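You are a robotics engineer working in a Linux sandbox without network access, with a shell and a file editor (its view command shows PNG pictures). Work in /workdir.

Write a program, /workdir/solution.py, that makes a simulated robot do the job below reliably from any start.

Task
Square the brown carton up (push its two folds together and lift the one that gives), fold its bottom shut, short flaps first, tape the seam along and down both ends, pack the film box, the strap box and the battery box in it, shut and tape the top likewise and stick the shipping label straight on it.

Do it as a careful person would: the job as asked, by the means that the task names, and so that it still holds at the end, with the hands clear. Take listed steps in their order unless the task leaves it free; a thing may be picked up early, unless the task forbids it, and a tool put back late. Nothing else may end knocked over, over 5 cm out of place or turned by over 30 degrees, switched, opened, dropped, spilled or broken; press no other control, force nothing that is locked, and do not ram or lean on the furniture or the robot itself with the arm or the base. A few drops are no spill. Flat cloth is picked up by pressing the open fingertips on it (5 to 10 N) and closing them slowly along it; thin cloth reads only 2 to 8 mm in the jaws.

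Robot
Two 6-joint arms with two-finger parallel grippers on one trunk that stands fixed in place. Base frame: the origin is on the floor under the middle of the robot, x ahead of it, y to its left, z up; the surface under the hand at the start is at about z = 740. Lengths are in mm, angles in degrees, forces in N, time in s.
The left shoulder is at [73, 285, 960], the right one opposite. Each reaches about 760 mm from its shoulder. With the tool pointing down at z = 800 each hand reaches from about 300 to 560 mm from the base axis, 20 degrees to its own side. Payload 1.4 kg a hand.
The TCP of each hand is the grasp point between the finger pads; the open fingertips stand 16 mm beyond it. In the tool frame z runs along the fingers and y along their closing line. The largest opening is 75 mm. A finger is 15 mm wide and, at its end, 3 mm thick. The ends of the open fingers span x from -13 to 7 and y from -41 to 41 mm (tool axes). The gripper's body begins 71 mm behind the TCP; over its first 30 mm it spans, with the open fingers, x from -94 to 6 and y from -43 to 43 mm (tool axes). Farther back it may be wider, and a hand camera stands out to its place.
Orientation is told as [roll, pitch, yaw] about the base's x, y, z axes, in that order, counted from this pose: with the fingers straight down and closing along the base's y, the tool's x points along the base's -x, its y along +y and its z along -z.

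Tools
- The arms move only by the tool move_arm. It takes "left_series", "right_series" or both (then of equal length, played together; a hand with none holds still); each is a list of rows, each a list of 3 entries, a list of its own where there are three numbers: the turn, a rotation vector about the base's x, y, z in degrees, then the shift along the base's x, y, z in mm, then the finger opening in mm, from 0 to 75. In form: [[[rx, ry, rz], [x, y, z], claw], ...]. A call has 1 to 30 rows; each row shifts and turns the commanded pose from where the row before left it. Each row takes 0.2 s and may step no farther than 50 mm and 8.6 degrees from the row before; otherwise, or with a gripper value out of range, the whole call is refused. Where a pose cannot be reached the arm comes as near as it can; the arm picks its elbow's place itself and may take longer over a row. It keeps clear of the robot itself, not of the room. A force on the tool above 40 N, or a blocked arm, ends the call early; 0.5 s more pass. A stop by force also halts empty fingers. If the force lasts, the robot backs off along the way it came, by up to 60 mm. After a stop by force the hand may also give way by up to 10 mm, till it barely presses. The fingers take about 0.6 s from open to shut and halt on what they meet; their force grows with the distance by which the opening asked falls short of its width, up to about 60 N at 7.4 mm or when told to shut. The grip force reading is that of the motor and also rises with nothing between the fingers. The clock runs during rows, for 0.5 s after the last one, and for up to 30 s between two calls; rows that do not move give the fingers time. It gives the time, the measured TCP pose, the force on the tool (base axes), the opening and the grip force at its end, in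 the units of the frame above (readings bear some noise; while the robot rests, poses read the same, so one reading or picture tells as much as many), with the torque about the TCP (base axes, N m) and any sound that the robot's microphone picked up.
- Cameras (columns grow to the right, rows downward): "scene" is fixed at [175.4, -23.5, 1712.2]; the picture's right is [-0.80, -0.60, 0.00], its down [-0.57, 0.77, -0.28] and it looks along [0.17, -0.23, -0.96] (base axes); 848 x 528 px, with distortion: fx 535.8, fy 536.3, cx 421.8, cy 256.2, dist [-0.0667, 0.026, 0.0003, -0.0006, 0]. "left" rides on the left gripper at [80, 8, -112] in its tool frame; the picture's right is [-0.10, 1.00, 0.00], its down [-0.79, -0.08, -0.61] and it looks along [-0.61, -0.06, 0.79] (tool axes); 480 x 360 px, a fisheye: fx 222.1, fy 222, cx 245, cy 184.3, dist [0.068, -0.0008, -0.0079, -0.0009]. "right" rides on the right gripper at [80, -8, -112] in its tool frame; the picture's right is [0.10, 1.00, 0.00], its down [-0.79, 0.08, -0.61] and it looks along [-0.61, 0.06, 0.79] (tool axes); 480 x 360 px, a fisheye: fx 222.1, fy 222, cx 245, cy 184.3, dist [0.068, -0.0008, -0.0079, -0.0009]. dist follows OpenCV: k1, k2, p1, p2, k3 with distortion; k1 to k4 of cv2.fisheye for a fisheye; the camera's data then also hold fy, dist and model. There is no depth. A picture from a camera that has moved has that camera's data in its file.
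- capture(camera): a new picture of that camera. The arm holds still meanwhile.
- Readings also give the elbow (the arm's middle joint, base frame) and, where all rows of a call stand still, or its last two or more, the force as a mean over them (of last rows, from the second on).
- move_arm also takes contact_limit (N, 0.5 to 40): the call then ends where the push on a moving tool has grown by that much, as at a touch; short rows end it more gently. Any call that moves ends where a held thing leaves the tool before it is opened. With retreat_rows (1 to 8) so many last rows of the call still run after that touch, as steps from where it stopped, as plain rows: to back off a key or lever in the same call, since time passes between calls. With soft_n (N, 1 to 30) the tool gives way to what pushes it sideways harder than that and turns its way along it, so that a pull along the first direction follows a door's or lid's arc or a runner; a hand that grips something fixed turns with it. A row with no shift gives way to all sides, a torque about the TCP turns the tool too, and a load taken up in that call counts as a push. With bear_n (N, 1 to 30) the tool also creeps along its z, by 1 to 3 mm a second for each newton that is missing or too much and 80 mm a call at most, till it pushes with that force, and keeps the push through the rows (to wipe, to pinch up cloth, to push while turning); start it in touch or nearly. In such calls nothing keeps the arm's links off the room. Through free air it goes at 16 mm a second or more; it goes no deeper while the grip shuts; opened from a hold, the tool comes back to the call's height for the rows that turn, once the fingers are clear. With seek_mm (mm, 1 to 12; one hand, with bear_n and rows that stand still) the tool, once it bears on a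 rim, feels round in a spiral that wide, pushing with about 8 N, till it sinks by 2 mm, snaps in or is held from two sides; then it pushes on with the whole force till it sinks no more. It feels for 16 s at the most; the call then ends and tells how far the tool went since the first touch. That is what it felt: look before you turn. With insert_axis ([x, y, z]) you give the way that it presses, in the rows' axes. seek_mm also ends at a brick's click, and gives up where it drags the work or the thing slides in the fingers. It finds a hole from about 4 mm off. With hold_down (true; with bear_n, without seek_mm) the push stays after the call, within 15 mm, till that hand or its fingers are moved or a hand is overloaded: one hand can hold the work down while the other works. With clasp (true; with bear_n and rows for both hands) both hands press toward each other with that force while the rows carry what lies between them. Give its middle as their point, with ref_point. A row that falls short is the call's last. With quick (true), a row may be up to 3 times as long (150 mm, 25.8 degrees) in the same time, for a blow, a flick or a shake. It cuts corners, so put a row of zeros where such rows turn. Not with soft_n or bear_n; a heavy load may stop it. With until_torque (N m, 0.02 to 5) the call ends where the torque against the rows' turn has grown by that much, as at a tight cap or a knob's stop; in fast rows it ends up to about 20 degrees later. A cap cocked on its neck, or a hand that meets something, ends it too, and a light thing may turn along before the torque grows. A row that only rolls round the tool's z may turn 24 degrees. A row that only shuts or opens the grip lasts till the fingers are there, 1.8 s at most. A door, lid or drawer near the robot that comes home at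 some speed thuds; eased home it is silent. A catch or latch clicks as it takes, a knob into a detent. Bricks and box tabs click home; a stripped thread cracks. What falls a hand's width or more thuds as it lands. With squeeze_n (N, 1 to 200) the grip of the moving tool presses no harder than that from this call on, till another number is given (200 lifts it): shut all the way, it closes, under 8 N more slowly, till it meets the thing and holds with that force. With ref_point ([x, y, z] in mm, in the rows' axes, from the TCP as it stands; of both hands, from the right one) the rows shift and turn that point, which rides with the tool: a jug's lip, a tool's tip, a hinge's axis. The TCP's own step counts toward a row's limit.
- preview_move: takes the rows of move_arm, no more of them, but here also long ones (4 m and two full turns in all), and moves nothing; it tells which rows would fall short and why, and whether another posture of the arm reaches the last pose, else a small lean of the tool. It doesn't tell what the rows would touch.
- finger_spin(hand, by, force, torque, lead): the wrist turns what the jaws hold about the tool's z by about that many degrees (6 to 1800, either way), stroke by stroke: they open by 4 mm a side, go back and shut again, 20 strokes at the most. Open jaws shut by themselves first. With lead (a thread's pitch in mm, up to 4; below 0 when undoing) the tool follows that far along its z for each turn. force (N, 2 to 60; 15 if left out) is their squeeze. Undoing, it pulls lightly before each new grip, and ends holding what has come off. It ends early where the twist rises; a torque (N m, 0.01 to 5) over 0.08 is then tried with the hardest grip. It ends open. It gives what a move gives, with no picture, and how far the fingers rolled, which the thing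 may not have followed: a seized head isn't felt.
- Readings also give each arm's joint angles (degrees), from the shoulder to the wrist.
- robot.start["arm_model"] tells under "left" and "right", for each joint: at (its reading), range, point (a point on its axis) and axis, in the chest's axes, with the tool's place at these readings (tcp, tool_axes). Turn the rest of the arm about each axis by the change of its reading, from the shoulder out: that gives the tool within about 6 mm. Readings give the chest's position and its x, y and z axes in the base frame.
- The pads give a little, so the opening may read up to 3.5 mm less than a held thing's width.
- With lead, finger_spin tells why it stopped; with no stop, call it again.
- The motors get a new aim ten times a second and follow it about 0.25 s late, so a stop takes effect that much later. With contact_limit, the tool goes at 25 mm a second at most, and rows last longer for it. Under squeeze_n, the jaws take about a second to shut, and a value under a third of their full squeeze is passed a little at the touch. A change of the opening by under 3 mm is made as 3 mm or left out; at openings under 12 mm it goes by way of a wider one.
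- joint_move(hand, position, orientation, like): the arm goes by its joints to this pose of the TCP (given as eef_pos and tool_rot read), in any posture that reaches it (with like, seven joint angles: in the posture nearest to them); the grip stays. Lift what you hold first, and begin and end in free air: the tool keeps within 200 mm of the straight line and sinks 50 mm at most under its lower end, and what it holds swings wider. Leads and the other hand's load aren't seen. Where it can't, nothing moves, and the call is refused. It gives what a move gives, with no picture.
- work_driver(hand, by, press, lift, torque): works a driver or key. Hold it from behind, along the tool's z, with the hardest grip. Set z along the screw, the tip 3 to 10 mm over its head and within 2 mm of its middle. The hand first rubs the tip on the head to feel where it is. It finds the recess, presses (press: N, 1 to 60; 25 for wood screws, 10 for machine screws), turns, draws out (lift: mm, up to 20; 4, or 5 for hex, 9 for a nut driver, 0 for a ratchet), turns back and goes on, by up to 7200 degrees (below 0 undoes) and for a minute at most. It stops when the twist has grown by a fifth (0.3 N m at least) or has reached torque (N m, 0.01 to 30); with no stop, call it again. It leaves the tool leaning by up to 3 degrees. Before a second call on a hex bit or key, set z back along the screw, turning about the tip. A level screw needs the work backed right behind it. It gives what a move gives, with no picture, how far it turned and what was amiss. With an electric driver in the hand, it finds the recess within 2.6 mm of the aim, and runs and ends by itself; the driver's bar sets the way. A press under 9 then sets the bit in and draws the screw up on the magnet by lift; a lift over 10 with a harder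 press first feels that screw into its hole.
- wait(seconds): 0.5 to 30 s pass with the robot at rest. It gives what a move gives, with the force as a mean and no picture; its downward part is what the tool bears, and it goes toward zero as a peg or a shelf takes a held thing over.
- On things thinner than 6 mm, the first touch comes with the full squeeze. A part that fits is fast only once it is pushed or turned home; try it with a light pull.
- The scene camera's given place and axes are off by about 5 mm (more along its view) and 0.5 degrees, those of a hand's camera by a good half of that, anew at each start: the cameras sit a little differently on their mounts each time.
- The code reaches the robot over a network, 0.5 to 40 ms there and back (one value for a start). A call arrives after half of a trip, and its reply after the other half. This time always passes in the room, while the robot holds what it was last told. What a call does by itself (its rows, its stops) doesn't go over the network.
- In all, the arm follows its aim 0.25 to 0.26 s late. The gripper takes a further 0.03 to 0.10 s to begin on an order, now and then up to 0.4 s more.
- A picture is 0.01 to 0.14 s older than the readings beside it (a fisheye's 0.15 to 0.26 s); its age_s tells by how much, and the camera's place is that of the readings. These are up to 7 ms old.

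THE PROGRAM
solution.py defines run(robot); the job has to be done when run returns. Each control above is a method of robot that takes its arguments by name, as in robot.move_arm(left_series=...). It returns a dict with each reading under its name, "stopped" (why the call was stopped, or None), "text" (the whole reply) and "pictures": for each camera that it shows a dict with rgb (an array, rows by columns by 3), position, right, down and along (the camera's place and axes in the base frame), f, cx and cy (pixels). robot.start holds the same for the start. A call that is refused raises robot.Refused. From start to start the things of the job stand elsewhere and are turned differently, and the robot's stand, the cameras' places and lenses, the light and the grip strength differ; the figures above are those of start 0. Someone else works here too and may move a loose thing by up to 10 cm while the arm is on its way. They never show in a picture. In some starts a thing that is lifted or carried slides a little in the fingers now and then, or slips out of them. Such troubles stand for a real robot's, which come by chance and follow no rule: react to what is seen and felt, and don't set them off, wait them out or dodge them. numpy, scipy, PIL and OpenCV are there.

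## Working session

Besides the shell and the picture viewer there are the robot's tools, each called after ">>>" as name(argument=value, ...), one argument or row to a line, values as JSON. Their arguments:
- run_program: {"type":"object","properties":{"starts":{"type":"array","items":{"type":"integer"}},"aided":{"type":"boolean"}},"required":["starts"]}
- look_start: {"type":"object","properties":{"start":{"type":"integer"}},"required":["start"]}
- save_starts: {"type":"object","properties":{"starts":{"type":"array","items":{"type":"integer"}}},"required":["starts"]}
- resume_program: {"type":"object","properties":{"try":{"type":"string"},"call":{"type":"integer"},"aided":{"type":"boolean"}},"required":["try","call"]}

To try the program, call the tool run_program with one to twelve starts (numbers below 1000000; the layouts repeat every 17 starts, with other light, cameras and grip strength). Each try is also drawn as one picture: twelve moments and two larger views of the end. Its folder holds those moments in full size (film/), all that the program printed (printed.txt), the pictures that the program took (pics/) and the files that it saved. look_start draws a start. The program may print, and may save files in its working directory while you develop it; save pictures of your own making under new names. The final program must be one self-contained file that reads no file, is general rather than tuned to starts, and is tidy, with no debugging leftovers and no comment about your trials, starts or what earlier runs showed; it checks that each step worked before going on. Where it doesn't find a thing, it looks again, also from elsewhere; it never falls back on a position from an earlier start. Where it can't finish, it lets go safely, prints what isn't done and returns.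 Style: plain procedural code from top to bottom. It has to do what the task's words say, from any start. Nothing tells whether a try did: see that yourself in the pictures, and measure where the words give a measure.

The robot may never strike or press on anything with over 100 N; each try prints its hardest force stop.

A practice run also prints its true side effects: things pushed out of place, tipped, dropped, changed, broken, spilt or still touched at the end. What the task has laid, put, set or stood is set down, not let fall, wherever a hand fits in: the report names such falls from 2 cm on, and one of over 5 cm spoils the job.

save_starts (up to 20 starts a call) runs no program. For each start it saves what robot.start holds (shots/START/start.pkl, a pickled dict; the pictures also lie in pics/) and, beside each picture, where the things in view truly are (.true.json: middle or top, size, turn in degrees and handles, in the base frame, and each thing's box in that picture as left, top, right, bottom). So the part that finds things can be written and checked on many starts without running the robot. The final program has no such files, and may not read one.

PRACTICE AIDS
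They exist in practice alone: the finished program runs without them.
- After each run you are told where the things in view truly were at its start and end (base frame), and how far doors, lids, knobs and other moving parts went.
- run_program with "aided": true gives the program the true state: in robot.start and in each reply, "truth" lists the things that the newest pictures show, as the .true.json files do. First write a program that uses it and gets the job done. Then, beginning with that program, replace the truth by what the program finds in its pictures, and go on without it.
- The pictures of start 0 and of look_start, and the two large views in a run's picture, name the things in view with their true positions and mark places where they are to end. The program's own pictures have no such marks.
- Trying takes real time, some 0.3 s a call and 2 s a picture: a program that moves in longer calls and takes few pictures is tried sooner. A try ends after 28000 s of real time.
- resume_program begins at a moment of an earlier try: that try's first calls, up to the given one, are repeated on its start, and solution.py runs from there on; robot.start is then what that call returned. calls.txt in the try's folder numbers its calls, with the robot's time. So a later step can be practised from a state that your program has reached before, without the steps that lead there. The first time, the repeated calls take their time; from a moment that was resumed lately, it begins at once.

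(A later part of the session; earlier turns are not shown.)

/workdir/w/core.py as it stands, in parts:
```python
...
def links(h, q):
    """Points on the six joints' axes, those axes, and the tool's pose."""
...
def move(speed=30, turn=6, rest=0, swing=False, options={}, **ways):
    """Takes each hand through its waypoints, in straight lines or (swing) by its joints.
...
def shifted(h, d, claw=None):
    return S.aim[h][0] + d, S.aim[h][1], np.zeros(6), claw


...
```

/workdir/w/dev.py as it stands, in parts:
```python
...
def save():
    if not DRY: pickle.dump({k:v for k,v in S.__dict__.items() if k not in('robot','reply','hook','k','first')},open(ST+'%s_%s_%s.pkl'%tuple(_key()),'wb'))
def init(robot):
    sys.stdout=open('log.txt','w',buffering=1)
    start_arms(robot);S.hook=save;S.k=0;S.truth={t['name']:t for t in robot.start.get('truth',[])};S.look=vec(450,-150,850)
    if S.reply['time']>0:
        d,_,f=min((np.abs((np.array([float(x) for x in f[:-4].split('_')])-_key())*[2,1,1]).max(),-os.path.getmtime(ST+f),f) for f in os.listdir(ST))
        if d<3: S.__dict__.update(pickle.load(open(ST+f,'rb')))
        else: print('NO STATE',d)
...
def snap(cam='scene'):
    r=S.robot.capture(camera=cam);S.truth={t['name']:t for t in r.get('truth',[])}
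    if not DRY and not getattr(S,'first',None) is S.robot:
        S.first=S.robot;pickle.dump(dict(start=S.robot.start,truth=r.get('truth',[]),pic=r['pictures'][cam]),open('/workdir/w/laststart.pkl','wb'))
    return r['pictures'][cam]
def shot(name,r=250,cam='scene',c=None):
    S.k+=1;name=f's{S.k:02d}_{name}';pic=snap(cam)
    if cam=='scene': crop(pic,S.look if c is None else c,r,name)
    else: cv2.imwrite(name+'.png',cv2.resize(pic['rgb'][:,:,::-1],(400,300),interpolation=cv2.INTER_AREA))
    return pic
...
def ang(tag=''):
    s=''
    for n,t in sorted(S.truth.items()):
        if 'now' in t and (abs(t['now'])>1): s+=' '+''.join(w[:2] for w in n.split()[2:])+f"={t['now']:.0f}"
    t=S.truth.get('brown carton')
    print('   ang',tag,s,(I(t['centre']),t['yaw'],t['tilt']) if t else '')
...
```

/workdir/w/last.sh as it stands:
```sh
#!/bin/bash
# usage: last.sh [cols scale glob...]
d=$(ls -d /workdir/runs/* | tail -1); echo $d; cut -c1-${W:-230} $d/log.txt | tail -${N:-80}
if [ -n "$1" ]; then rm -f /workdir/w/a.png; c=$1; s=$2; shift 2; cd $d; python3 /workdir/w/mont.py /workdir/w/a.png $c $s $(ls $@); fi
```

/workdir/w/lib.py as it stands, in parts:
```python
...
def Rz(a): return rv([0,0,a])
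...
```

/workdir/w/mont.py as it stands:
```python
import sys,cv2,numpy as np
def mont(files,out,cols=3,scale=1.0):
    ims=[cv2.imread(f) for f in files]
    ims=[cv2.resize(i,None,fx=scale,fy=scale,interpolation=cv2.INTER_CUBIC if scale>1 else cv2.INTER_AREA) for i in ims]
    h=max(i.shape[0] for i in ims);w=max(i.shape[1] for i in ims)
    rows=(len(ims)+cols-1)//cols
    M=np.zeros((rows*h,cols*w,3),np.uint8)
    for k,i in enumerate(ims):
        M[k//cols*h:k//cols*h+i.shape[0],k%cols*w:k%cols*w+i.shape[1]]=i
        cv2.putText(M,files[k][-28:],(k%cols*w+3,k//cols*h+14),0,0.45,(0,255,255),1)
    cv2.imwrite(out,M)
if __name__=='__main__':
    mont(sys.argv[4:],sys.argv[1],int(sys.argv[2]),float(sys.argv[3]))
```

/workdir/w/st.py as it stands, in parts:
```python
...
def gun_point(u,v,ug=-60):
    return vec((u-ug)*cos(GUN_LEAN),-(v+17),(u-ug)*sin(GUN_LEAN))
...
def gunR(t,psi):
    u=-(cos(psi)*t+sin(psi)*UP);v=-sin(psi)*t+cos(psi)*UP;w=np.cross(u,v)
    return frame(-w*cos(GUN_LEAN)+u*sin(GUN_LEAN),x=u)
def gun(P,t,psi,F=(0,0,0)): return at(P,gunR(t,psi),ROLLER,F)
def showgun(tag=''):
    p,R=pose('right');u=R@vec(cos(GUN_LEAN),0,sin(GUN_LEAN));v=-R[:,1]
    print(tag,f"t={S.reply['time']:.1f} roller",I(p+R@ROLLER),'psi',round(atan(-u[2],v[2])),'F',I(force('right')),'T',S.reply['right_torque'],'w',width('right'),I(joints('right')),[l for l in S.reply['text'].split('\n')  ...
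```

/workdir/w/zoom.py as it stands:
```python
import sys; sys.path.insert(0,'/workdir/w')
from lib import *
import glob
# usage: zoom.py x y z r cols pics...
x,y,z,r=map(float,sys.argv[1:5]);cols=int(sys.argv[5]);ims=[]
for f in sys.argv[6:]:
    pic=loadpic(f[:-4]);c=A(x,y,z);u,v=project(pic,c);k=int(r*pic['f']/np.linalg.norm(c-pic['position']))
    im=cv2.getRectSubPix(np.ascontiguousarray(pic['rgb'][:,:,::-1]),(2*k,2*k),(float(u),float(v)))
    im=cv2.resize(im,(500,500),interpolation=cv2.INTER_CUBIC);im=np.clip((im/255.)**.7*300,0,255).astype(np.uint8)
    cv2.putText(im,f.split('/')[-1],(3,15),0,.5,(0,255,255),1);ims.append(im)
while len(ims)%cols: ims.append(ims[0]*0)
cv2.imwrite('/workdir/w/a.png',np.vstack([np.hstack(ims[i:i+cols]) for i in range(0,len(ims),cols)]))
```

>>> resume_program(
  try="041_start15",
  call=96,
  aided=true,
)

```text
start 15: the program ran to its end; ended at 196 s after 16 calls; force stops 0; side effects: order back bottom is still touched; order front bottom is still touched; order gun is still touched; picture: runs/043_start15/film.png
truly, at the start (base frame, mm): film box middle [684.0, 59.0, 759.0], turned 25.0 degrees; brown carton inside top [466.0, -91.0, 818.0], turned -99.0 degrees; strap box middle [438.0, 132.0, 760.0], turned -30.0 degrees; battery box middle [488.0, 291.0, 755.0], turned -56.0 degrees; shipping label middle [651.0, 192.0, 815.0], turned -80.0 degrees; brown carton front bottom flap middle [422.0, -84.0, 742.0], turned to 0.0 degrees (shut 90.0, open 0.0); brown carton left bottom flap middle [432.0, -50.0, 748.0], turned to 0.0 degrees (shut 90.0, open 0.0); brown carton back bottom flap middle [398.0, -232.0, 751.0], turned to 0.0 degrees (shut 90.0, open 0.0); brown carton right bottom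 flap middle [397.0, -268.0, 744.0], turned to -0.0 degrees (shut 90.0, open 0.0); brown carton left wall middle [516.0, -64.0, 748.0], turned to 2.0 degrees (shut 90.0, open 0.0); brown carton back wall middle [486.0, -246.0, 751.0], turned to 178.0 degrees (shut 90.0, open 0.0); brown carton right wall middle [481.0, -281.0, 744.0], turned to 2.0 degrees (shut 90.0, open 0.0); brown carton left top flap middle [599.0, -77.0, 748.0], turned to 0.0 degrees (shut 90.0, open 0.0); brown carton front top flap middle [598.0, -113.0, 742.0], turned to 0.0 degrees (shut 90.0, open 0.0); label feeder middle [676.0, 196.0, 777.0], turned -80.0 degrees; brown carton back top flap middle [574.0, -261.0, 751.0], turned to 0.0 degrees (shut 90.0, open 0.0)
truly, at the end (base frame, mm): brown carton middle [367.0, -152.0, 866.0], turned -88.0 degrees; film box middle [684.0, 59.0, 759.0], turned 25.0 degrees; brown carton inside top [444.0, -149.0, 911.0], turned -88.0 degrees; strap box middle [438.0, 132.0, 760.0], turned -30.0 degrees; battery box middle [488.0, 291.0, 755.0], turned -56.0 degrees; shipping label middle [651.0, 192.0, 815.0], turned -80.0 degrees; brown carton left bottom flap middle [440.0, -79.0, 913.0], turned to 90.0 degrees (shut 90.0, open 0.0); brown carton front bottom flap middle [405.0, -151.0, 917.0], turned to 90.3 degrees (shut 90.0, open 0.0); brown carton back bottom flap middle [483.0, -154.0, 918.0], turned to 88.7 degrees (shut 90.0, open 0.0); brown carton left wall middle [440.0, -40.0, 866.0], turned to 87.6 degrees (shut 90.0, open 0.0); red tape gun middle [437.0, -188.0, 1072.0], turned 6.0 degrees; brown carton back wall middle [521.0, -152.0, 866.0], turned to 92.4 degrees (shut 90.0, open 0.0); brown carton right bottom flap middle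 [448.0, -226.0, 913.0], turned to 90.4 degrees (shut 90.0, open 0.0); brown carton left top flap middle [440.0, -40.0, 781.0], turned to 0.0 degrees (shut 90.0, open 0.0); brown carton right wall middle [448.0, -264.0, 866.0], turned to 87.6 degrees (shut 90.0, open 0.0); brown carton front top flap middle [365.0, -152.0, 778.0], turned to -2.7 degrees (shut 90.0, open 0.0)
truly, parts that move: brown carton front bottom flap turns from 90 (shut) to 0 (open) degrees: 0 at the start, 0 to 90.3 on the way, 90.3 at the end; brown carton left bottom flap turns from 90 (shut) to 0 (open) degrees: 0 at the start, 0 to 90 on the way, 90 at the end; brown carton back bottom flap turns from 90 (shut) to 0 (open) degrees: 0 at the start, 0 to 90.2 on the way, 88.7 at the end; brown carton right bottom flap turns from 90 (shut) to 0 (open) degrees: -0 at the start, -0 to 90.4 on the way, 90.4 at the end; brown carton left wall turns from 90 (shut) to 0 (open) degrees: 2 at the start, 2 to 87.6 on the way, 87.6 at the end; brown carton back wall turns from 90 (shut) to 0 (open) degrees: 178 at the start, 92.4 to 178 on the way, 92.4 at the end; brown carton right wall turns from 90 (shut) to 0 (open) degrees: 2 at the start, 2 to 87.6 on the way, 87.6 at the end; brown carton left top flap turns from 90 (shut) to 0 (open) degrees: 0 at the start, 0 to 0 on the way, 0 at the end
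```

```bash
cd /workdir && w/last.sh 5 0.8 's*.png'
```

```text
/workdir/runs/043_start15
 t=182.3 roller [441 -274 864] psi 116 F [0 1 0] T [-0.09, 0.13, -0.03] w 21.9 [-28 -5 118 13 51 5] []
 t=183.8 roller [440 -267 866] psi 117 F [1 -6 -2] T [-1.19, -0.11, -0.14] w 21.9 [-28 -5 118 14 51 6] []
 t=184.9 roller [440 -267 882] psi 117 F [0 -5 -9] T [-1.26, -0.1, -0.09] w 21.9 [-28 -6 115 17 51 6] ['heard: rip']
 t=186.0 roller [440 -266 897] psi 117 F [0 -6 -9] T [-1.32, -0.11, -0.13] w 21.9 [-28 -6 112 20 51 6] []
 t=187.1 roller [440 -266 911] psi 117 F [1 -6 -9] T [-1.29, -0.1, -0.1] w 21.9 [-28 -6 109 23 51 6] []
 t=188.8 roller [429 -232 947] psi 116 F [2 -2 -5] T [-0.21, -0.11, -0.04] w 21.9 [-22 -9 103 31 54 7] ['heard: rip']
 t=190.5 roller [432 -222 955] psi 111 F [0 0 -8] T [0.02, -0.05, 0.07] w 21.9 [-16 -11 100 34 62 7] []
 t=192.4 roller [428 -209 938] psi 101 F [3 -2 5] T [0.38, 0.2, 0.1] w 21.9 [-2 -15 102 33 78 6] ['heard: rip']
 t=195.9 roller [435 -136 937] psi 92 F [-6 -4 -2] T [0.16, 0.37, 0.17] w 21.9 [24 -9 96 35 106 12] ['heard: rip, rip']
   ang   babofl=89 bawa=92 frbofl=90 frtofl=-3 lebofl=90 lewa=88 ribofl=90 riwa=88 ('[367 -152 866]', -88.0, 90)
```

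View /workdir/w/a.png

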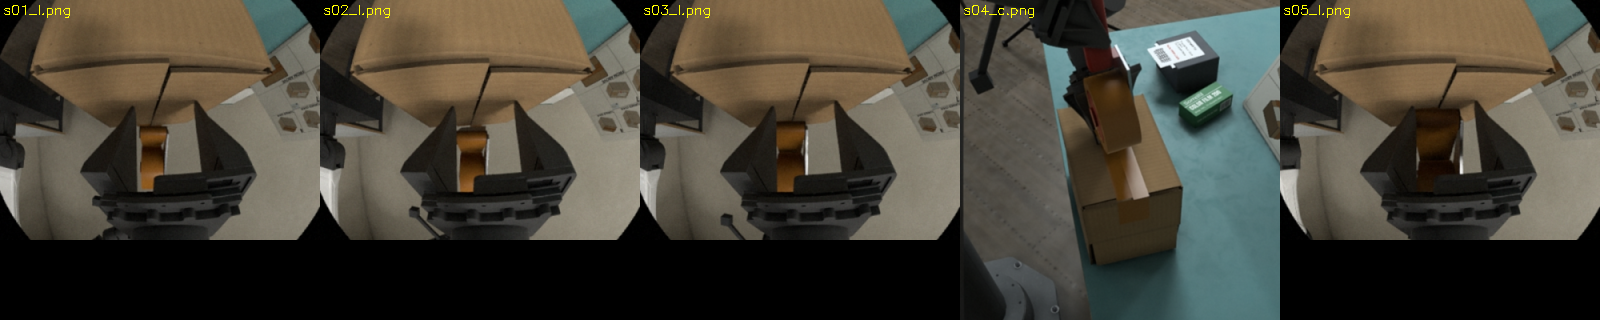

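```bash
cd /workdir && python3 w/zoom.py 442 -230 920 120 1 $(ls runs/043*/pics/*scene.png | tail -1)
```

```text
(no output)
```

View /workdir/w/a.png

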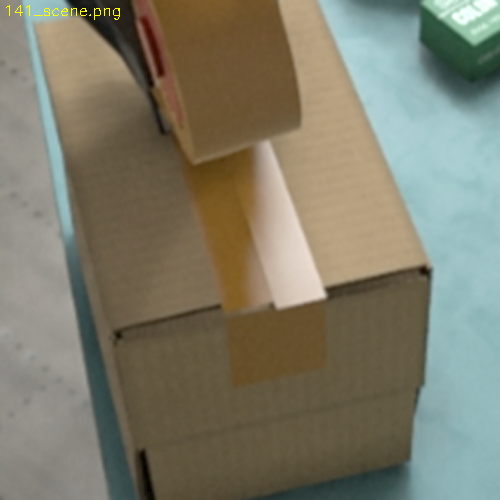

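```bash
cd /workdir; cat > w/t10.py <<'E'
import sys; sys.path.insert(0,'/workdir/w')
import st
from st import *
def M(c,phi,al,ps,zt):
    st.GUN_LEAN=al;RO=gun_point(138,-48);t=vec(cos(phi),sin(phi),0);out=[]
    for s,z,psi in ps:
        P=vec(*c,zt)+s*t+z*UP;w=at(P,gunR(t,psi),RO);q,m=ik('right',w[0],w[1]);wr=links('right',q)[0][4]
        out.append(m)
    return out
for zt in (919,846):
 for c in ((430,-150),(430,-230),(480,-230),(430,-300)):
  for al in (0,15,30):
    s=''
    for phi in (80,90,100,110,120,130,140):
        a=min(M(c,phi,al,[(-126,-55,112),(-110,24,105),(0,12,80)],zt))
        lo=min([p for p in range(-30,70,5) if min(M(c,phi,al,[(126,0,p),(126,-50,p)],zt))>6] or [99])
        s+=f' | {phi}: {a:3.0f} {lo:3d}'
    print(zt,c,al,s)
E
python3 w/t10.py
```

```text
919 (430, -150) 0  | 80:  13  10 | 90:  21 -20 | 100:  31 -20 | 110:  39 -20 | 120:  35   0 | 130:  28  15 | 140:  21  25
919 (430, -150) 15  | 80:  27  60 | 90:  35  15 | 100:  46  -5 | 110:  40 -10 | 120:  33  -5 | 130:  27   5 | 140:  21  10
919 (430, -150) 30  | 80:  40  99 | 90:  48  99 | 100:  47  50 | 110:  41  15 | 120:  36  15 | 130:  15   0 | 140: -16   5
919 (430, -230) 0  | 80:  20 -20 | 90:  29 -20 | 100:  38 -15 | 110:  32   5 | 120:  25  20 | 130:  19  25 | 140:  13  50
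919 (430, -230) 15  | 80:  35  20 | 90:  43  -5 | 100:  36  -5 | 110:  30   0 | 120:  24   5 | 130:  19  10 | 140:   9  15
919 (430, -230) 30  | 80:  48  65 | 90:  44  45 | 100:  39  20 | 110:  34  15 | 120:  20  10 | 130: -11   5 | 140: -42   5
919 (480, -230) 0  | 80:  27 -20 | 90:  38 -20 | 100:  40 -20 | 110:  36   5 | 120:  28  15 | 130:  21  25 | 140:  15  45
919 (480, -230) 15  | 80:  41  15 | 90:  49 -10 | 100:  40 -10 | 110:  33  -5 | 120:  27   5 | 130:  18  15 | 140: -19  15
919 (480, -230) 30  | 80:  51  99 | 90:  48  50 | 100:  42  15 | 110:  27   0 | 120:  -4   0 | 130: -36   5 | 140: -72  10
919 (430, -300) 0  | 80:  29 -20 | 90:  37 -10 | 100:  31  10 | 110:  24  20 | 120:  18  25 | 130:  12  50 | 140:   6  50
919 (430, -300) 15  | 80:  42  -5 | 90:  35  -5 | 100:  29   0 | 110:  23   5 | 120:  19  10 | 130:   9  15 | 140: -36  35
919 (430, -300) 30  | 80:  43  40 | 90:  38  20 | 100:  34  15 | 110:  20  10 | 120: -10   5 | 130: -41   5 | 140: -75  10
846 (430, -150) 0  | 80:   2  15 | 90:  12 -20 | 100:  16 -20 | 110:  20 -10 | 120:  25  25 | 130:  28  45 | 140:  21  50
846 (430, -150) 15  | 80:  14  45 | 90:  24  15 | 100:  35  -5 | 110:  40 -10 | 120:  33   0 | 130:  27  15 | 140:  21  25
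846 (430, -150) 30  | 80:  29  99 | 90:  39  55 | 100:  47  40 | 110:  41  15 | 120:  36  15 | 130:  32   5 | 140:  14  10
846 (430, -230) 0  | 80:  10 -20 | 90:  15 -20 | 100:  19   5 | 110:  23  35 | 120:  24  45 | 130:  19  99 | 140:  13  99
846 (430, -230) 15  | 80:  22  20 | 90:  34  -5 | 100:  36  -5 | 110:  30   5 | 120:  24  15 | 130:  19  25 | 140:  15  55
846 (430, -230) 30  | 80:  39  50 | 90:  44  35 | 100:  39  20 | 110:  34  15 | 120:  31  10 | 130:  20   5 | 140: -18  10
846 (480, -230) 0  | 80:  15 -15 | 90:  18 -20 | 100:  23 -10 | 110:  29  30 | 120:  28  45 | 130:  21  45 | 140:  15  99
846 (480, -230) 15  | 80:  30  15 | 90:  42 -10 | 100:  40 -10 | 110:  33   5 | 120:  27  15 | 130:  21  25 | 140:   0  50
846 (480, -230) 30  | 80:  46  55 | 90:  48  35 | 100:  42  15 | 110:  36   0 | 120:  31   5 | 130: -10  10 | 140: -50  15
846 (430, -300) 0  | 80:  15 -20 | 90:  19  10 | 100:  22  35 | 110:  23  45 | 120:  18  99 | 130:  12  99 | 140:   6  99
846 (430, -300) 15  | 80:  34  -5 | 90:  35   0 | 100:  29   5 | 110:  23  15 | 120:  19  25 | 130:  15  55 | 140: -16  60
846 (430, -300) 30  | 80:  43  30 | 90:  38  20 | 100:  34  15 | 110:  30  10 | 120:  20   5 | 130: -18  10 | 140: -53  40
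```

```bash
cd /workdir && tail -3 runs/043_start15/calls.txt; cat > solution.py <<'E'
import sys; sys.path.insert(0,'/workdir/w')
from st import *
def run(robot):
    init(robot);snap()
    c,yaw=vec(444,-152,866),2;S.look=c+vec(0,40,60);Z=Rz(yaw);o=c*[1,1,0];zh=919
    W=lambda x,y,z:o+Z@vec(x,y,zh+z)
    t=Z@vec(0,1,0)
    move(speed=15,left=shifted('left',vec(0,15,25)));snap();ang('left off')
    move(speed=25,left=[shifted('left',vec(-20,150,30)),at((400,260,860),rpy(0,-25,-80),claw=75)]);shot('a');ang()
    move(speed=8,right=gun(W(8,40,12.5),t,80,-6*UP+3*t),rest=1);showgun();snap();ang()
    move(speed=8,right=gun(W(8,95,12.5),t,70,-6*UP+3*t),rest=1);showgun();shot('b');shot('l',cam='left');ang()
    move(speed=8,right=gun(W(8,135,14),t,60,-1*UP+3*t),rest=1);showgun();shot('c');shot('l',cam='left');ang()
    move(speed=8,right=gun(W(8,175,0),t,55,-1*UP+3*t),rest=1);showgun();shot('d');shot('l',cam='left');ang()
    move(speed=8,right=gun(W(8,160,-45),t,55,-3*UP+1*t),rest=1);showgun();shot('e');shot('l',cam='left');ang()
    move(speed=8,right=gun(W(8,160,-55),t,85,-4*UP+1*t),rest=1);showgun();shot('f');shot('l',cam='left');ang()
    save()
E
python3 w/dry.py
```

```text
110 195.9 s move_arm
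111 195.9 s capture
112 196.0 s capture
UNREACH right [ 445.   56. 1120.] [ 58.  53.  14.  81. 149.  19.]
UNREACH right [ 443.  112. 1099.] [ 62.  58.  14.  83. 153.  23.]
UNREACH right [ 443.   97. 1053.] [ 61.  62.  14.  78. 153.  22.]
dry ok
```

```bash
cd /workdir && sed -i 's/14),t,60/14),Rz(10)@t,60/; s/,0),t,55/,0),Rz(20)@t,55/; s/-45),t,55/-45),Rz(20)@t,55/; s/-55),t,85/-55),Rz(20)@t,85/' solution.py && python3 w/dry.py
```

```text
dry ok
```

>>> resume_program(
  try="043_start15",
  call=110,
  aided=true,
)

```text
start 15: the program ran to its end; ended at 218 s after 22 calls; force stops 0; side effects: order gun is still touched; picture: runs/044_start15/film.png
truly, at the start (base frame, mm): film box middle [684.0, 59.0, 759.0], turned 25.0 degrees; brown carton inside top [466.0, -91.0, 818.0], turned -99.0 degrees; strap box middle [438.0, 132.0, 760.0], turned -30.0 degrees; battery box middle [488.0, 291.0, 755.0], turned -56.0 degrees; shipping label middle [651.0, 192.0, 815.0], turned -80.0 degrees; brown carton front bottom flap middle [422.0, -84.0, 742.0], turned to 0.0 degrees (shut 90.0, open 0.0); brown carton left bottom flap middle [432.0, -50.0, 748.0], turned to 0.0 degrees (shut 90.0, open 0.0); brown carton back bottom flap middle [398.0, -232.0, 751.0], turned to 0.0 degrees (shut 90.0, open 0.0); brown carton right bottom flap middle [397.0, -268.0, 744.0], turned to -0.0 degrees (shut 90.0, open 0.0); brown carton left wall middle [516.0, -64.0, 748.0], turned to 2.0 degrees (shut 90.0, open 0.0); brown carton back wall middle [486.0, -246.0, 751.0], turned to 178.0 degrees (shut 90.0, open 0.0); brown carton right wall middle [481.0, -281.0, 744.0], turned to 2.0 degrees (shut 90.0, open 0.0); brown carton left top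 flap middle [599.0, -77.0, 748.0], turned to 0.0 degrees (shut 90.0, open 0.0); brown carton front top flap middle [598.0, -113.0, 742.0], turned to 0.0 degrees (shut 90.0, open 0.0); label feeder middle [676.0, 196.0, 777.0], turned -80.0 degrees; brown carton back top flap middle [574.0, -261.0, 751.0], turned to 0.0 degrees (shut 90.0, open 0.0)
truly, at the end (base frame, mm): brown carton middle [350.0, -176.0, 866.0], turned -97.0 degrees; film box middle [684.0, 59.0, 759.0], turned 25.0 degrees; brown carton inside top [426.0, -185.0, 911.0], turned -97.0 degrees; strap box middle [438.0, 132.0, 760.0], turned -30.0 degrees; battery box middle [488.0, 291.0, 755.0], turned -56.0 degrees; shipping label middle [651.0, 192.0, 815.0], turned -80.0 degrees; red tape gun middle [442.0, -12.0, 976.0], turned -80.0 degrees; brown carton left bottom flap middle [433.0, -115.0, 913.0], turned to 90.0 degrees (shut 90.0, open 0.0); brown carton left wall middle [439.0, -77.0, 866.0], turned to 87.6 degrees (shut 90.0, open 0.0); brown carton front bottom flap middle [388.0, -181.0, 917.0], turned to 90.3 degrees (shut 90.0, open 0.0); brown carton back bottom flap middle [464.0, -196.0, 918.0], turned to 88.8 degrees (shut 90.0, open 0.0); brown carton left top flap middle [439.0, -77.0, 782.0], turned to 0.0 degrees (shut 90.0, open 0.0); brown carton back wall middle [502.0, -201.0, 866.0], turned to 92.4 degrees (shut 90.0, open 0.0); label feeder middle [676.0, 196.0, 777.0], turned -80.0 degrees; brown carton right bottom flap middle [419.0, -262.0, 913.0], turned to 90.2 degrees (shut 90.0, open 0.0); brown carton front top flap middle [350.0, -176.0, 778.0], turned to 0.2 degrees (shut 90.0, open 0.0)
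truly, parts that move: brown carton front bottom flap turns from 90 (shut) to 0 (open) degrees: 0 at the start, 0 to 90.3 on the way, 90.3 at the end; brown carton left bottom flap turns from 90 (shut) to 0 (open) degrees: 0 at the start, 0 to 90 on the way, 90 at the end; brown carton back bottom flap turns from 90 (shut) to 0 (open) degrees: 0 at the start, 0 to 90.2 on the way, 88.8 at the end; brown carton right bottom flap turns from 90 (shut) to 0 (open) degrees: -0 at the start, -0 to 90.4 on the way, 90.2 at the end; brown carton left wall turns from 90 (shut) to 0 (open) degrees: 2 at the start, 2 to 87.6 on the way, 87.6 at the end; brown carton back wall turns from 90 (shut) to 0 (open) degrees: 178 at the start, 92.4 to 178 on the way, 92.4 at the end; brown carton right wall turns from 90 (shut) to 0 (open) degrees: 2 at the start, 2 to 87.6 on the way, 87.6 at the end; brown carton left top flap turns from 90 (shut) to 0 (open) degrees: 0 at the start, 0 to 0 on the way, 0 at the end
```

```bash
cd /workdir && w/last.sh 4 1 's*.png'
```

```text
/workdir/runs/044_start15
   ang left off  babofl=89 bawa=92 frbofl=90 frtofl=-2 lebofl=90 lewa=88 ribofl=90 riwa=88 ('[367 -152 866]', -88.0, 90)
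   ang   babofl=89 bawa=92 frbofl=90 lebofl=90 lewa=88 ribofl=90 riwa=88 ('[367 -152 866]', -88.0, 90)
 t=204.1 roller [443 -49 937] psi 89 F [-5 -6 -1] T [0.25, 0.47, 0.17] w 21.9 [39 3 83 38 120 18] ['heard: rip, rip']
   ang   babofl=89 bawa=92 frbofl=90 frtofl=-2 lebofl=90 lewa=88 ribofl=90 riwa=88 ('[370 -143 867]', -91.0, 91)
 t=207.3 roller [427 7 899] psi 79 F [-4 -10 -11] T [0.24, -0.06, 0.05] w 21.9 [52 26 58 54 133 24] ['heard: snap']
   ang   babofl=89 bawa=92 frbofl=90 lewa=88 ribofl=90 riwa=88 ('[352 -142 866]', -96.0, 90)
 t=210.0 roller [440 44 924] psi 69 F [-4 -12 -11] T [0.36, 0.08, 0.03] w 21.9 [59 37 41 55 139 12] []
   ang   babofl=89 batofl=1 bawa=92 frbofl=90 lewa=88 ribofl=90 ('[352 -142 866]', -96.0, 90)
 t=212.3 roller [435 81 909] psi 64 F [0 1 -1] T [0.15, 0.12, -0.09] w 21.9 [64 38 47 44 138 2] []
   ang   babofl=89 batofl=1 bawa=92 frbofl=90 lewa=88 ribofl=90 ('[352 -142 866]', -96.0, 90)
 t=214.5 roller [431 33 844] psi 59 F [4 11 -1] T [0.21, 0.11, -0.02] w 21.9 [63 33 70 31 138 0] []
   ang   babofl=89 batofl=1 bawa=92 frbofl=90 lewa=88 ribofl=90 ('[352 -142 866]', -96.0, 90)
 t=217.8 roller [421 18 841] psi 87 F [5 7 0] T [0.01, 0.08, -0.01] w 21.9 [44 11 94 21 109 10] []
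   ang   babofl=89 bawa=92 frbofl=90 lebofl=90 lewa=88 ribofl=90 ('[350 -176 866]', -97.0, 90)
```

View /workdir/w/a.png

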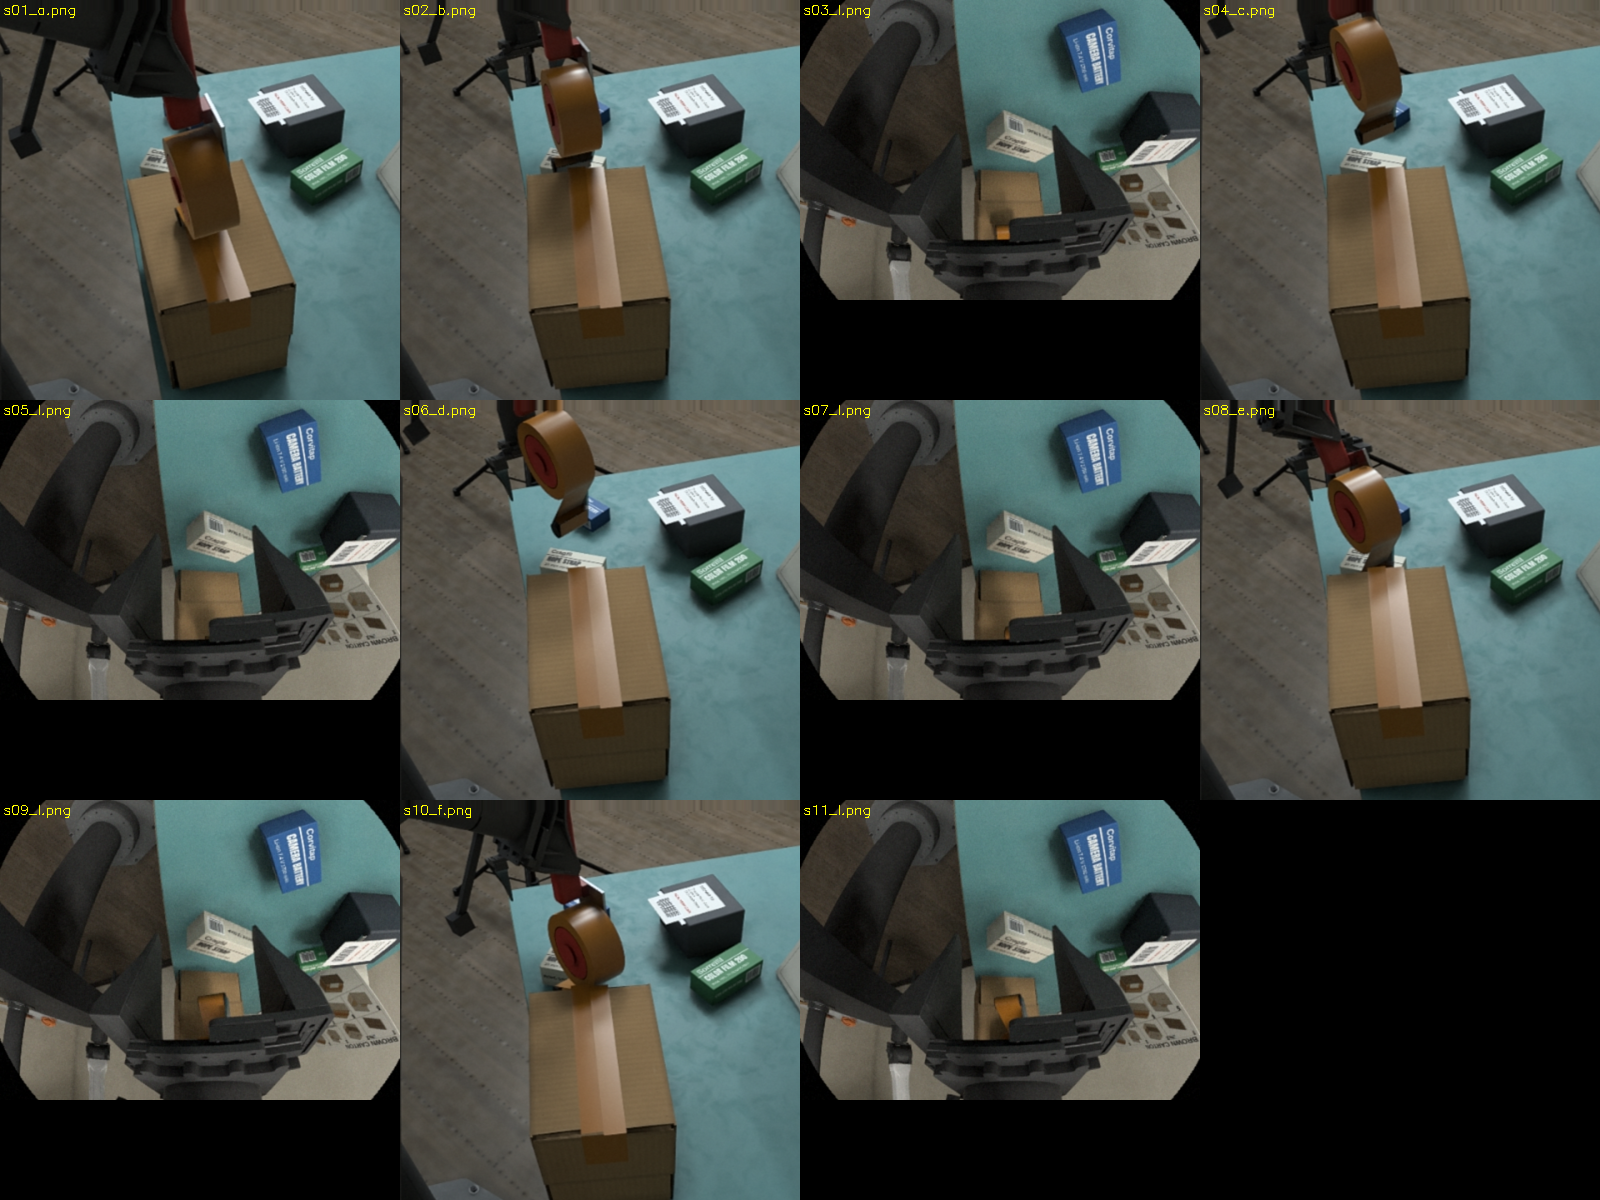

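```bash
cd /workdir; cat > solution.py <<'E'
import sys; sys.path.insert(0,'/workdir/w')
from st import *
def run(robot):
    init(robot);snap()
    c,yaw=vec(444,-152,866),2;S.look=c+vec(0,90,50);Z=Rz(yaw);o=c*[1,1,0];zh=919
    W=lambda x,y,z:o+Z@vec(x,y,zh+z)
    t=Z@vec(0,1,0)
    move(speed=15,left=shifted('left',vec(0,15,25)))
    move(speed=25,left=[shifted('left',vec(-20,150,30)),at((400,260,900),rpy(0,-25,-40),claw=75)])
    move(speed=8,right=gun(W(8,40,12.5),t,80,-5*UP),rest=1);showgun();snap();ang()
    move(speed=8,right=gun(W(8,90,12.5),t,75,-5*UP),rest=1);showgun();shot('b',150);ang()
    move(speed=8,right=gun(W(8,115,20),Rz(10)@t,70),rest=1);showgun();shot('c',150);ang()
    move(speed=8,right=gun(W(8,205,22),Rz(20)@t,75),rest=1);showgun();shot('d',150);shot('l',cam='left');ang()
    move(speed=8,right=gun(W(8,205,-5),Rz(20)@t,95),rest=1);showgun();shot('e',150);shot('l',cam='left');ang()
    move(speed=8,right=gun(W(8,205,-35),Rz(20)@t,105),rest=1);showgun();shot('f',150);shot('l',cam='left');ang()
    move(speed=15,right=gun(W(8,240,-35),Rz(20)@t,105),rest=1)
    move(speed=15,right=gun(W(-140,180,60),Rz(20)@t,105),rest=1);showgun();shot('g',150);shot('l',cam='left');ang()
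    save()
E
python3 w/dry.py
```

```text
dry ok
```

>>> resume_program(
  try="043_start15",
  call=110,
  aided=true,
)

```text
start 15: the program ran to its end; ended at 221 s after 22 calls; force stops 0; side effects: order gun is still touched; picture: runs/045_start15/film.png
truly, at the start (base frame, mm): film box middle [684.0, 59.0, 759.0], turned 25.0 degrees; brown carton inside top [466.0, -91.0, 818.0], turned -99.0 degrees; strap box middle [438.0, 132.0, 760.0], turned -30.0 degrees; battery box middle [488.0, 291.0, 755.0], turned -56.0 degrees; shipping label middle [651.0, 192.0, 815.0], turned -80.0 degrees; brown carton front bottom flap middle [422.0, -84.0, 742.0], turned to 0.0 degrees (shut 90.0, open 0.0); brown carton left bottom flap middle [432.0, -50.0, 748.0], turned to 0.0 degrees (shut 90.0, open 0.0); brown carton back bottom flap middle [398.0, -232.0, 751.0], turned to 0.0 degrees (shut 90.0, open 0.0); brown carton right bottom flap middle [397.0, -268.0, 744.0], turned to -0.0 degrees (shut 90.0, open 0.0); brown carton left wall middle [516.0, -64.0, 748.0], turned to 2.0 degrees (shut 90.0, open 0.0); brown carton back wall middle [486.0, -246.0, 751.0], turned to 178.0 degrees (shut 90.0, open 0.0); brown carton right wall middle [481.0, -281.0, 744.0], turned to 2.0 degrees (shut 90.0, open 0.0); brown carton left top flap middle [599.0, -77.0, 748.0], turned to 0.0 degrees (shut 90.0, open 0.0); brown carton front top flap middle [598.0, -113.0, 742.0], turned to 0.0 degrees (shut 90.0, open 0.0); label feeder middle [676.0, 196.0, 777.0], turned -80.0 degrees; brown carton back top flap middle [574.0, -261.0, 751.0], turned to 0.0 degrees (shut 90.0, open 0.0)
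truly, at the end (base frame, mm): brown carton middle [374.0, -149.0, 866.0], turned -88.0 degrees; film box middle [684.0, 59.0, 759.0], turned 25.0 degrees; brown carton inside top [451.0, -146.0, 911.0], turned -88.0 degrees; strap box middle [438.0, 132.0, 760.0], turned -30.0 degrees; battery box middle [488.0, 291.0, 755.0], turned -56.0 degrees; shipping label middle [651.0, 192.0, 815.0], turned -80.0 degrees; red tape gun middle [321.0, -45.0, 1098.0], turned 97.0 degrees; brown carton front bottom flap middle [412.0, -148.0, 917.0], turned to 90.3 degrees (shut 90.0, open 0.0); brown carton left bottom flap middle [446.0, -76.0, 913.0], turned to 90.0 degrees (shut 90.0, open 0.0); brown carton left wall middle [446.0, -38.0, 866.0], turned to 87.6 degrees (shut 90.0, open 0.0); label feeder middle [676.0, 196.0, 777.0], turned -80.0 degrees; brown carton back bottom flap middle [490.0, -151.0, 918.0], turned to 88.8 degrees (shut 90.0, open 0.0); brown carton left top flap middle [446.0, -38.0, 782.0], turned to 0.0 degrees (shut 90.0, open 0.0); brown carton right bottom flap middle [455.0, -223.0, 913.0], turned to 90.4 degrees (shut 90.0, open 0.0); brown carton back wall middle [528.0, -149.0, 866.0], turned to 92.4 degrees (shut 90.0, open 0.0); brown carton right wall middle [456.0, -261.0, 866.0], turned to 87.6 degrees (shut 90.0, open 0.0)
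truly, parts that move: brown carton front bottom flap turns from 90 (shut) to 0 (open) degrees: 0 at the start, 0 to 90.3 on the way, 90.3 at the end; brown carton left bottom flap turns from 90 (shut) to 0 (open) degrees: 0 at the start, 0 to 90 on the way, 90 at the end; brown carton back bottom flap turns from 90 (shut) to 0 (open) degrees: 0 at the start, 0 to 88.8 on the way, 88.8 at the end; brown carton right bottom flap turns from 90 (shut) to 0 (open) degrees: -0 at the start, -0 to 90.4 on the way, 90.4 at the end; brown carton left wall turns from 90 (shut) to 0 (open) degrees: 2 at the start, 2 to 87.6 on the way, 87.6 at the end; brown carton back wall turns from 90 (shut) to 0 (open) degrees: 178 at the start, 92.4 to 178 on the way, 92.4 at the end; brown carton right wall turns from 90 (shut) to 0 (open) degrees: 2 at the start, 2 to 87.6 on the way, 87.6 at the end; brown carton left top flap turns from 90 (shut) to 0 (open) degrees: 0 at the start, 0 to 0 on the way, 0 at the end
```

```bash
cd /workdir && w/last.sh 5 0.8 's*.png'
```

```text
/workdir/runs/045_start15
 t=203.9 roller [446 -117 936] psi 80 F [-5 -5 0] T [0.0, 0.41, 0.04] w 21.9 [38 3 83 41 126 13] ['heard: rip']
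   ang   babofl=89 bawa=92 frbofl=90 lebofl=90 lewa=88 ribofl=90 riwa=88 ('[376 -152 866]', -88.0, 91)
 t=206.4 roller [444 -81 937] psi 73 F [-5 -7 -2] T [-0.22, 0.29, 0.04] w 21.9 [47 16 67 51 137 16] ['heard: rip']
   ang   babofl=89 bawa=92 frbofl=90 lebofl=90 lewa=88 ribofl=90 riwa=88 ('[375 -152 866]', -88.0, 91)
 t=208.3 roller [448 -40 942] psi 70 F [-5 -9 -10] T [0.11, 0.06, -0.13] w 21.9 [52 20 62 48 135 9] ['heard: rip']
   ang   babofl=89 bawa=92 frbofl=90 lebofl=90 lewa=88 ribofl=90 riwa=88 ('[374 -149 866]', -88.0, 90)
 t=211.1 roller [441 59 943] psi 76 F [-6 -10 -13] T [0.27, -0.01, -0.09] w 21.9 [55 30 47 50 125 7] ['heard: snap']
   ang   babofl=89 bawa=92 frbofl=90 lebofl=90 lewa=88 ribofl=90 ('[374 -149 866]', -88.0, 90)
 t=213.8 roller [441 58 912] psi 96 F [7 7 1] T [-0.1, 0.09, -0.03] w 21.9 [41 13 80 28 103 16] []
   ang   babofl=89 bawa=92 frbofl=90 lebofl=90 lewa=88 ribofl=90 riwa=88 ('[374 -149 866]', -88.0, 90)
 t=215.9 roller [441 65 891] psi 107 F [6 6 0] T [-0.14, 0.12, 0.0] w 21.9 [33 8 96 15 91 20] []
   ang   babofl=89 bawa=92 frbofl=90 lebofl=90 lewa=88 ribofl=90 riwa=88 ('[374 -149 866]', -88.0, 90)
 t=220.6 roller [294 30 984] psi 107 F [1 -1 -9] T [0.06, -0.08, 0.1] w 21.9 [46 -17 97 40 104 27] []
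   ang   babofl=89 bawa=92 frbofl=90 lebofl=90 lewa=88 ribofl=90 riwa=88 ('[374 -149 866]', -88.0, 90)
```

View /workdir/w/a.png

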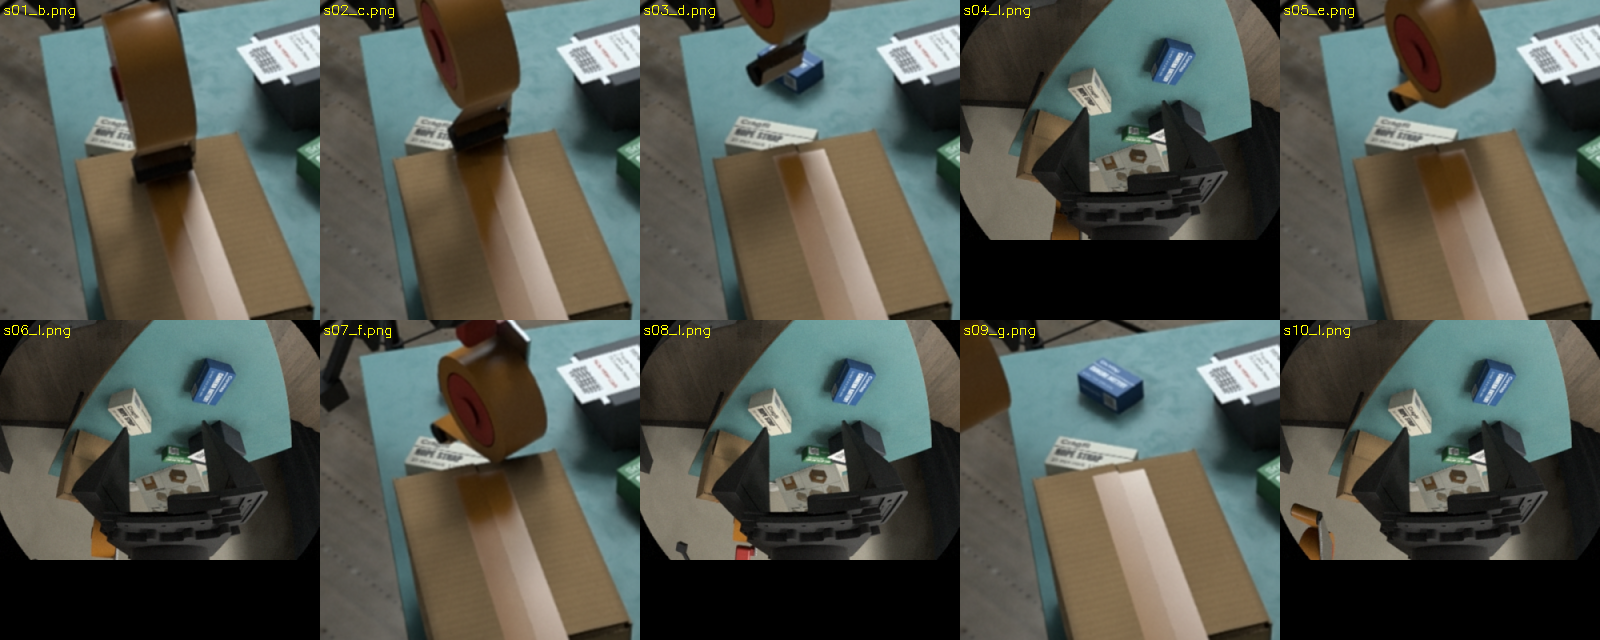

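```bash
cd /workdir; cat > solution.py <<'E'
import sys; sys.path.insert(0,'/workdir/w')
from st import *
def run(robot):
    init(robot);snap()
    c,yaw=vec(444,-152,866),2;S.look=c+vec(0,90,50);Z=Rz(yaw);o=c*[1,1,0];zh=919
    W=lambda x,y,z:o+Z@vec(x,y,zh+z)
    t=Z@vec(0,1,0);t2=Rz(24)@t
    move(speed=15,left=shifted('left',vec(0,15,25)))
    move(speed=25,left=[shifted('left',vec(-20,150,30)),at((400,400,960),rpy(0,-25,0),claw=75)])
    move(speed=8,right=gun(W(8,40,12.5),t,80,-5*UP+t),rest=1);showgun();snap();ang()
    move(speed=8,right=gun(W(8,85,12.5),Rz(20)@t,50,-4*UP+t),rest=1);showgun();shot('b',150);ang()
    move(speed=8,right=gun(W(8,95,12.5),t2,14,-4*UP+t),rest=1);showgun();shot('c',150);ang()
    move(speed=6,right=gun(W(8,122,10),t2,12,-2*UP+t),rest=1);showgun();shot('d',150);ang()
    move(speed=6,right=gun(W(8,128,-15),t2,12,-UP),rest=1);showgun();shot('e',150);ang()
    move(speed=6,right=gun(W(8,115,-50),t2,12,-UP),rest=1);showgun();shot('f',150);ang()
    move(speed=6,right=gun(W(8,100,-55),t2,12,-UP),rest=1);showgun();ang()
    move(speed=6,right=gun(W(8,105,-55),t2,50,-UP),rest=1);showgun();ang()
    move(speed=15,right=gun(W(8,170,-35),t2,60),rest=1);showgun()
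    move(speed=15,right=gun(W(8,150,100),t2,90),rest=1)
    move(swing=True,right=gun(W(0,-250,100),t,100))
    move(swing=True,left=at((440,130,960),rpy(0,-5,-80),claw=75));shot('g',150);shot('l',cam='left');ang()
    save()
E
python3 w/dry.py
```

```text
dry ok
```

>>> resume_program(
  try="043_start15",
  call=110,
  aided=true,
)

```text
start 15: the program ran to its end; ended at 238 s after 23 calls; force stops 0; side effects: order gun is still touched; picture: runs/046_start15/film.png
truly, at the start (base frame, mm): film box middle [684.0, 59.0, 759.0], turned 25.0 degrees; brown carton inside top [466.0, -91.0, 818.0], turned -99.0 degrees; strap box middle [438.0, 132.0, 760.0], turned -30.0 degrees; battery box middle [488.0, 291.0, 755.0], turned -56.0 degrees; shipping label middle [651.0, 192.0, 815.0], turned -80.0 degrees; brown carton front bottom flap middle [422.0, -84.0, 742.0], turned to 0.0 degrees (shut 90.0, open 0.0); brown carton left bottom flap middle [432.0, -50.0, 748.0], turned to 0.0 degrees (shut 90.0, open 0.0); brown carton back bottom flap middle [398.0, -232.0, 751.0], turned to 0.0 degrees (shut 90.0, open 0.0); brown carton right bottom flap middle [397.0, -268.0, 744.0], turned to -0.0 degrees (shut 90.0, open 0.0); brown carton left wall middle [516.0, -64.0, 748.0], turned to 2.0 degrees (shut 90.0, open 0.0); brown carton back wall middle [486.0, -246.0, 751.0], turned to 178.0 degrees (shut 90.0, open 0.0); brown carton right wall middle [481.0, -281.0, 744.0], turned to 2.0 degrees (shut 90.0, open 0.0); brown carton left top flap middle [599.0, -77.0, 748.0], turned to 0.0 degrees (shut 90.0, open 0.0); brown carton front top flap middle [598.0, -113.0, 742.0], turned to 0.0 degrees (shut 90.0, open 0.0); label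 feeder middle [676.0, 196.0, 777.0], turned -80.0 degrees; brown carton back top flap middle [574.0, -261.0, 751.0], turned to 0.0 degrees (shut 90.0, open 0.0)
truly, at the end (base frame, mm): brown carton middle [367.0, -177.0, 866.0], turned -97.0 degrees; film box middle [684.0, 59.0, 759.0], turned 25.0 degrees; strap box middle [438.0, 132.0, 760.0], turned -30.0 degrees; battery box middle [488.0, 291.0, 755.0], turned -56.0 degrees; shipping label middle [651.0, 192.0, 815.0], turned -80.0 degrees; red tape gun middle [448.0, -483.0, 1138.0], turned 75.0 degrees; brown carton left wall middle [456.0, -78.0, 866.0], turned to 87.5 degrees (shut 90.0, open 0.0); brown carton left bottom flap middle [450.0, -115.0, 913.0], turned to 90.0 degrees (shut 90.0, open 0.0); brown carton left top flap middle [456.0, -78.0, 782.0], turned to 0.0 degrees (shut 90.0, open 0.0); label feeder middle [676.0, 196.0, 777.0], turned -80.0 degrees; brown carton front bottom flap middle [405.0, -181.0, 917.0], turned to 90.3 degrees (shut 90.0, open 0.0); brown carton back bottom flap middle [481.0, -196.0, 918.0], turned to 89.0 degrees (shut 90.0, open 0.0); brown carton back wall middle [519.0, -201.0, 866.0], turned to 92.5 degrees (shut 90.0, open 0.0); brown carton front top flap middle [366.0, -177.0, 778.0], turned to -1.3 degrees (shut 90.0, open 0.0); brown carton right bottom flap middle [436.0, -262.0, 913.0], turned to 90.0 degrees (shut 90.0, open 0.0); brown carton back top flap middle [519.0, -201.0, 778.0], turned to -0.5 degrees (shut 90.0, open 0.0)
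truly, parts that move: brown carton front bottom flap turns from 90 (shut) to 0 (open) degrees: 0 at the start, 0 to 90.3 on the way, 90.3 at the end; brown carton left bottom flap turns from 90 (shut) to 0 (open) degrees: 0 at the start, 0 to 90 on the way, 90 at the end; brown carton back bottom flap turns from 90 (shut) to 0 (open) degrees: 0 at the start, 0 to 89 on the way, 89 at the end; brown carton right bottom flap turns from 90 (shut) to 0 (open) degrees: -0 at the start, -0 to 90.4 on the way, 90 at the end; brown carton left wall turns from 90 (shut) to 0 (open) degrees: 2 at the start, 2 to 87.6 on the way, 87.5 at the end; brown carton back wall turns from 90 (shut) to 0 (open) degrees: 178 at the start, 92.4 to 178 on the way, 92.5 at the end; brown carton right wall turns from 90 (shut) to 0 (open) degrees: 2 at the start, 2 to 87.6 on the way, 87.5 at the end; brown carton left top flap turns from 90 (shut) to 0 (open) degrees: 0 at the start, 0 to 0 on the way, 0 at the end
```

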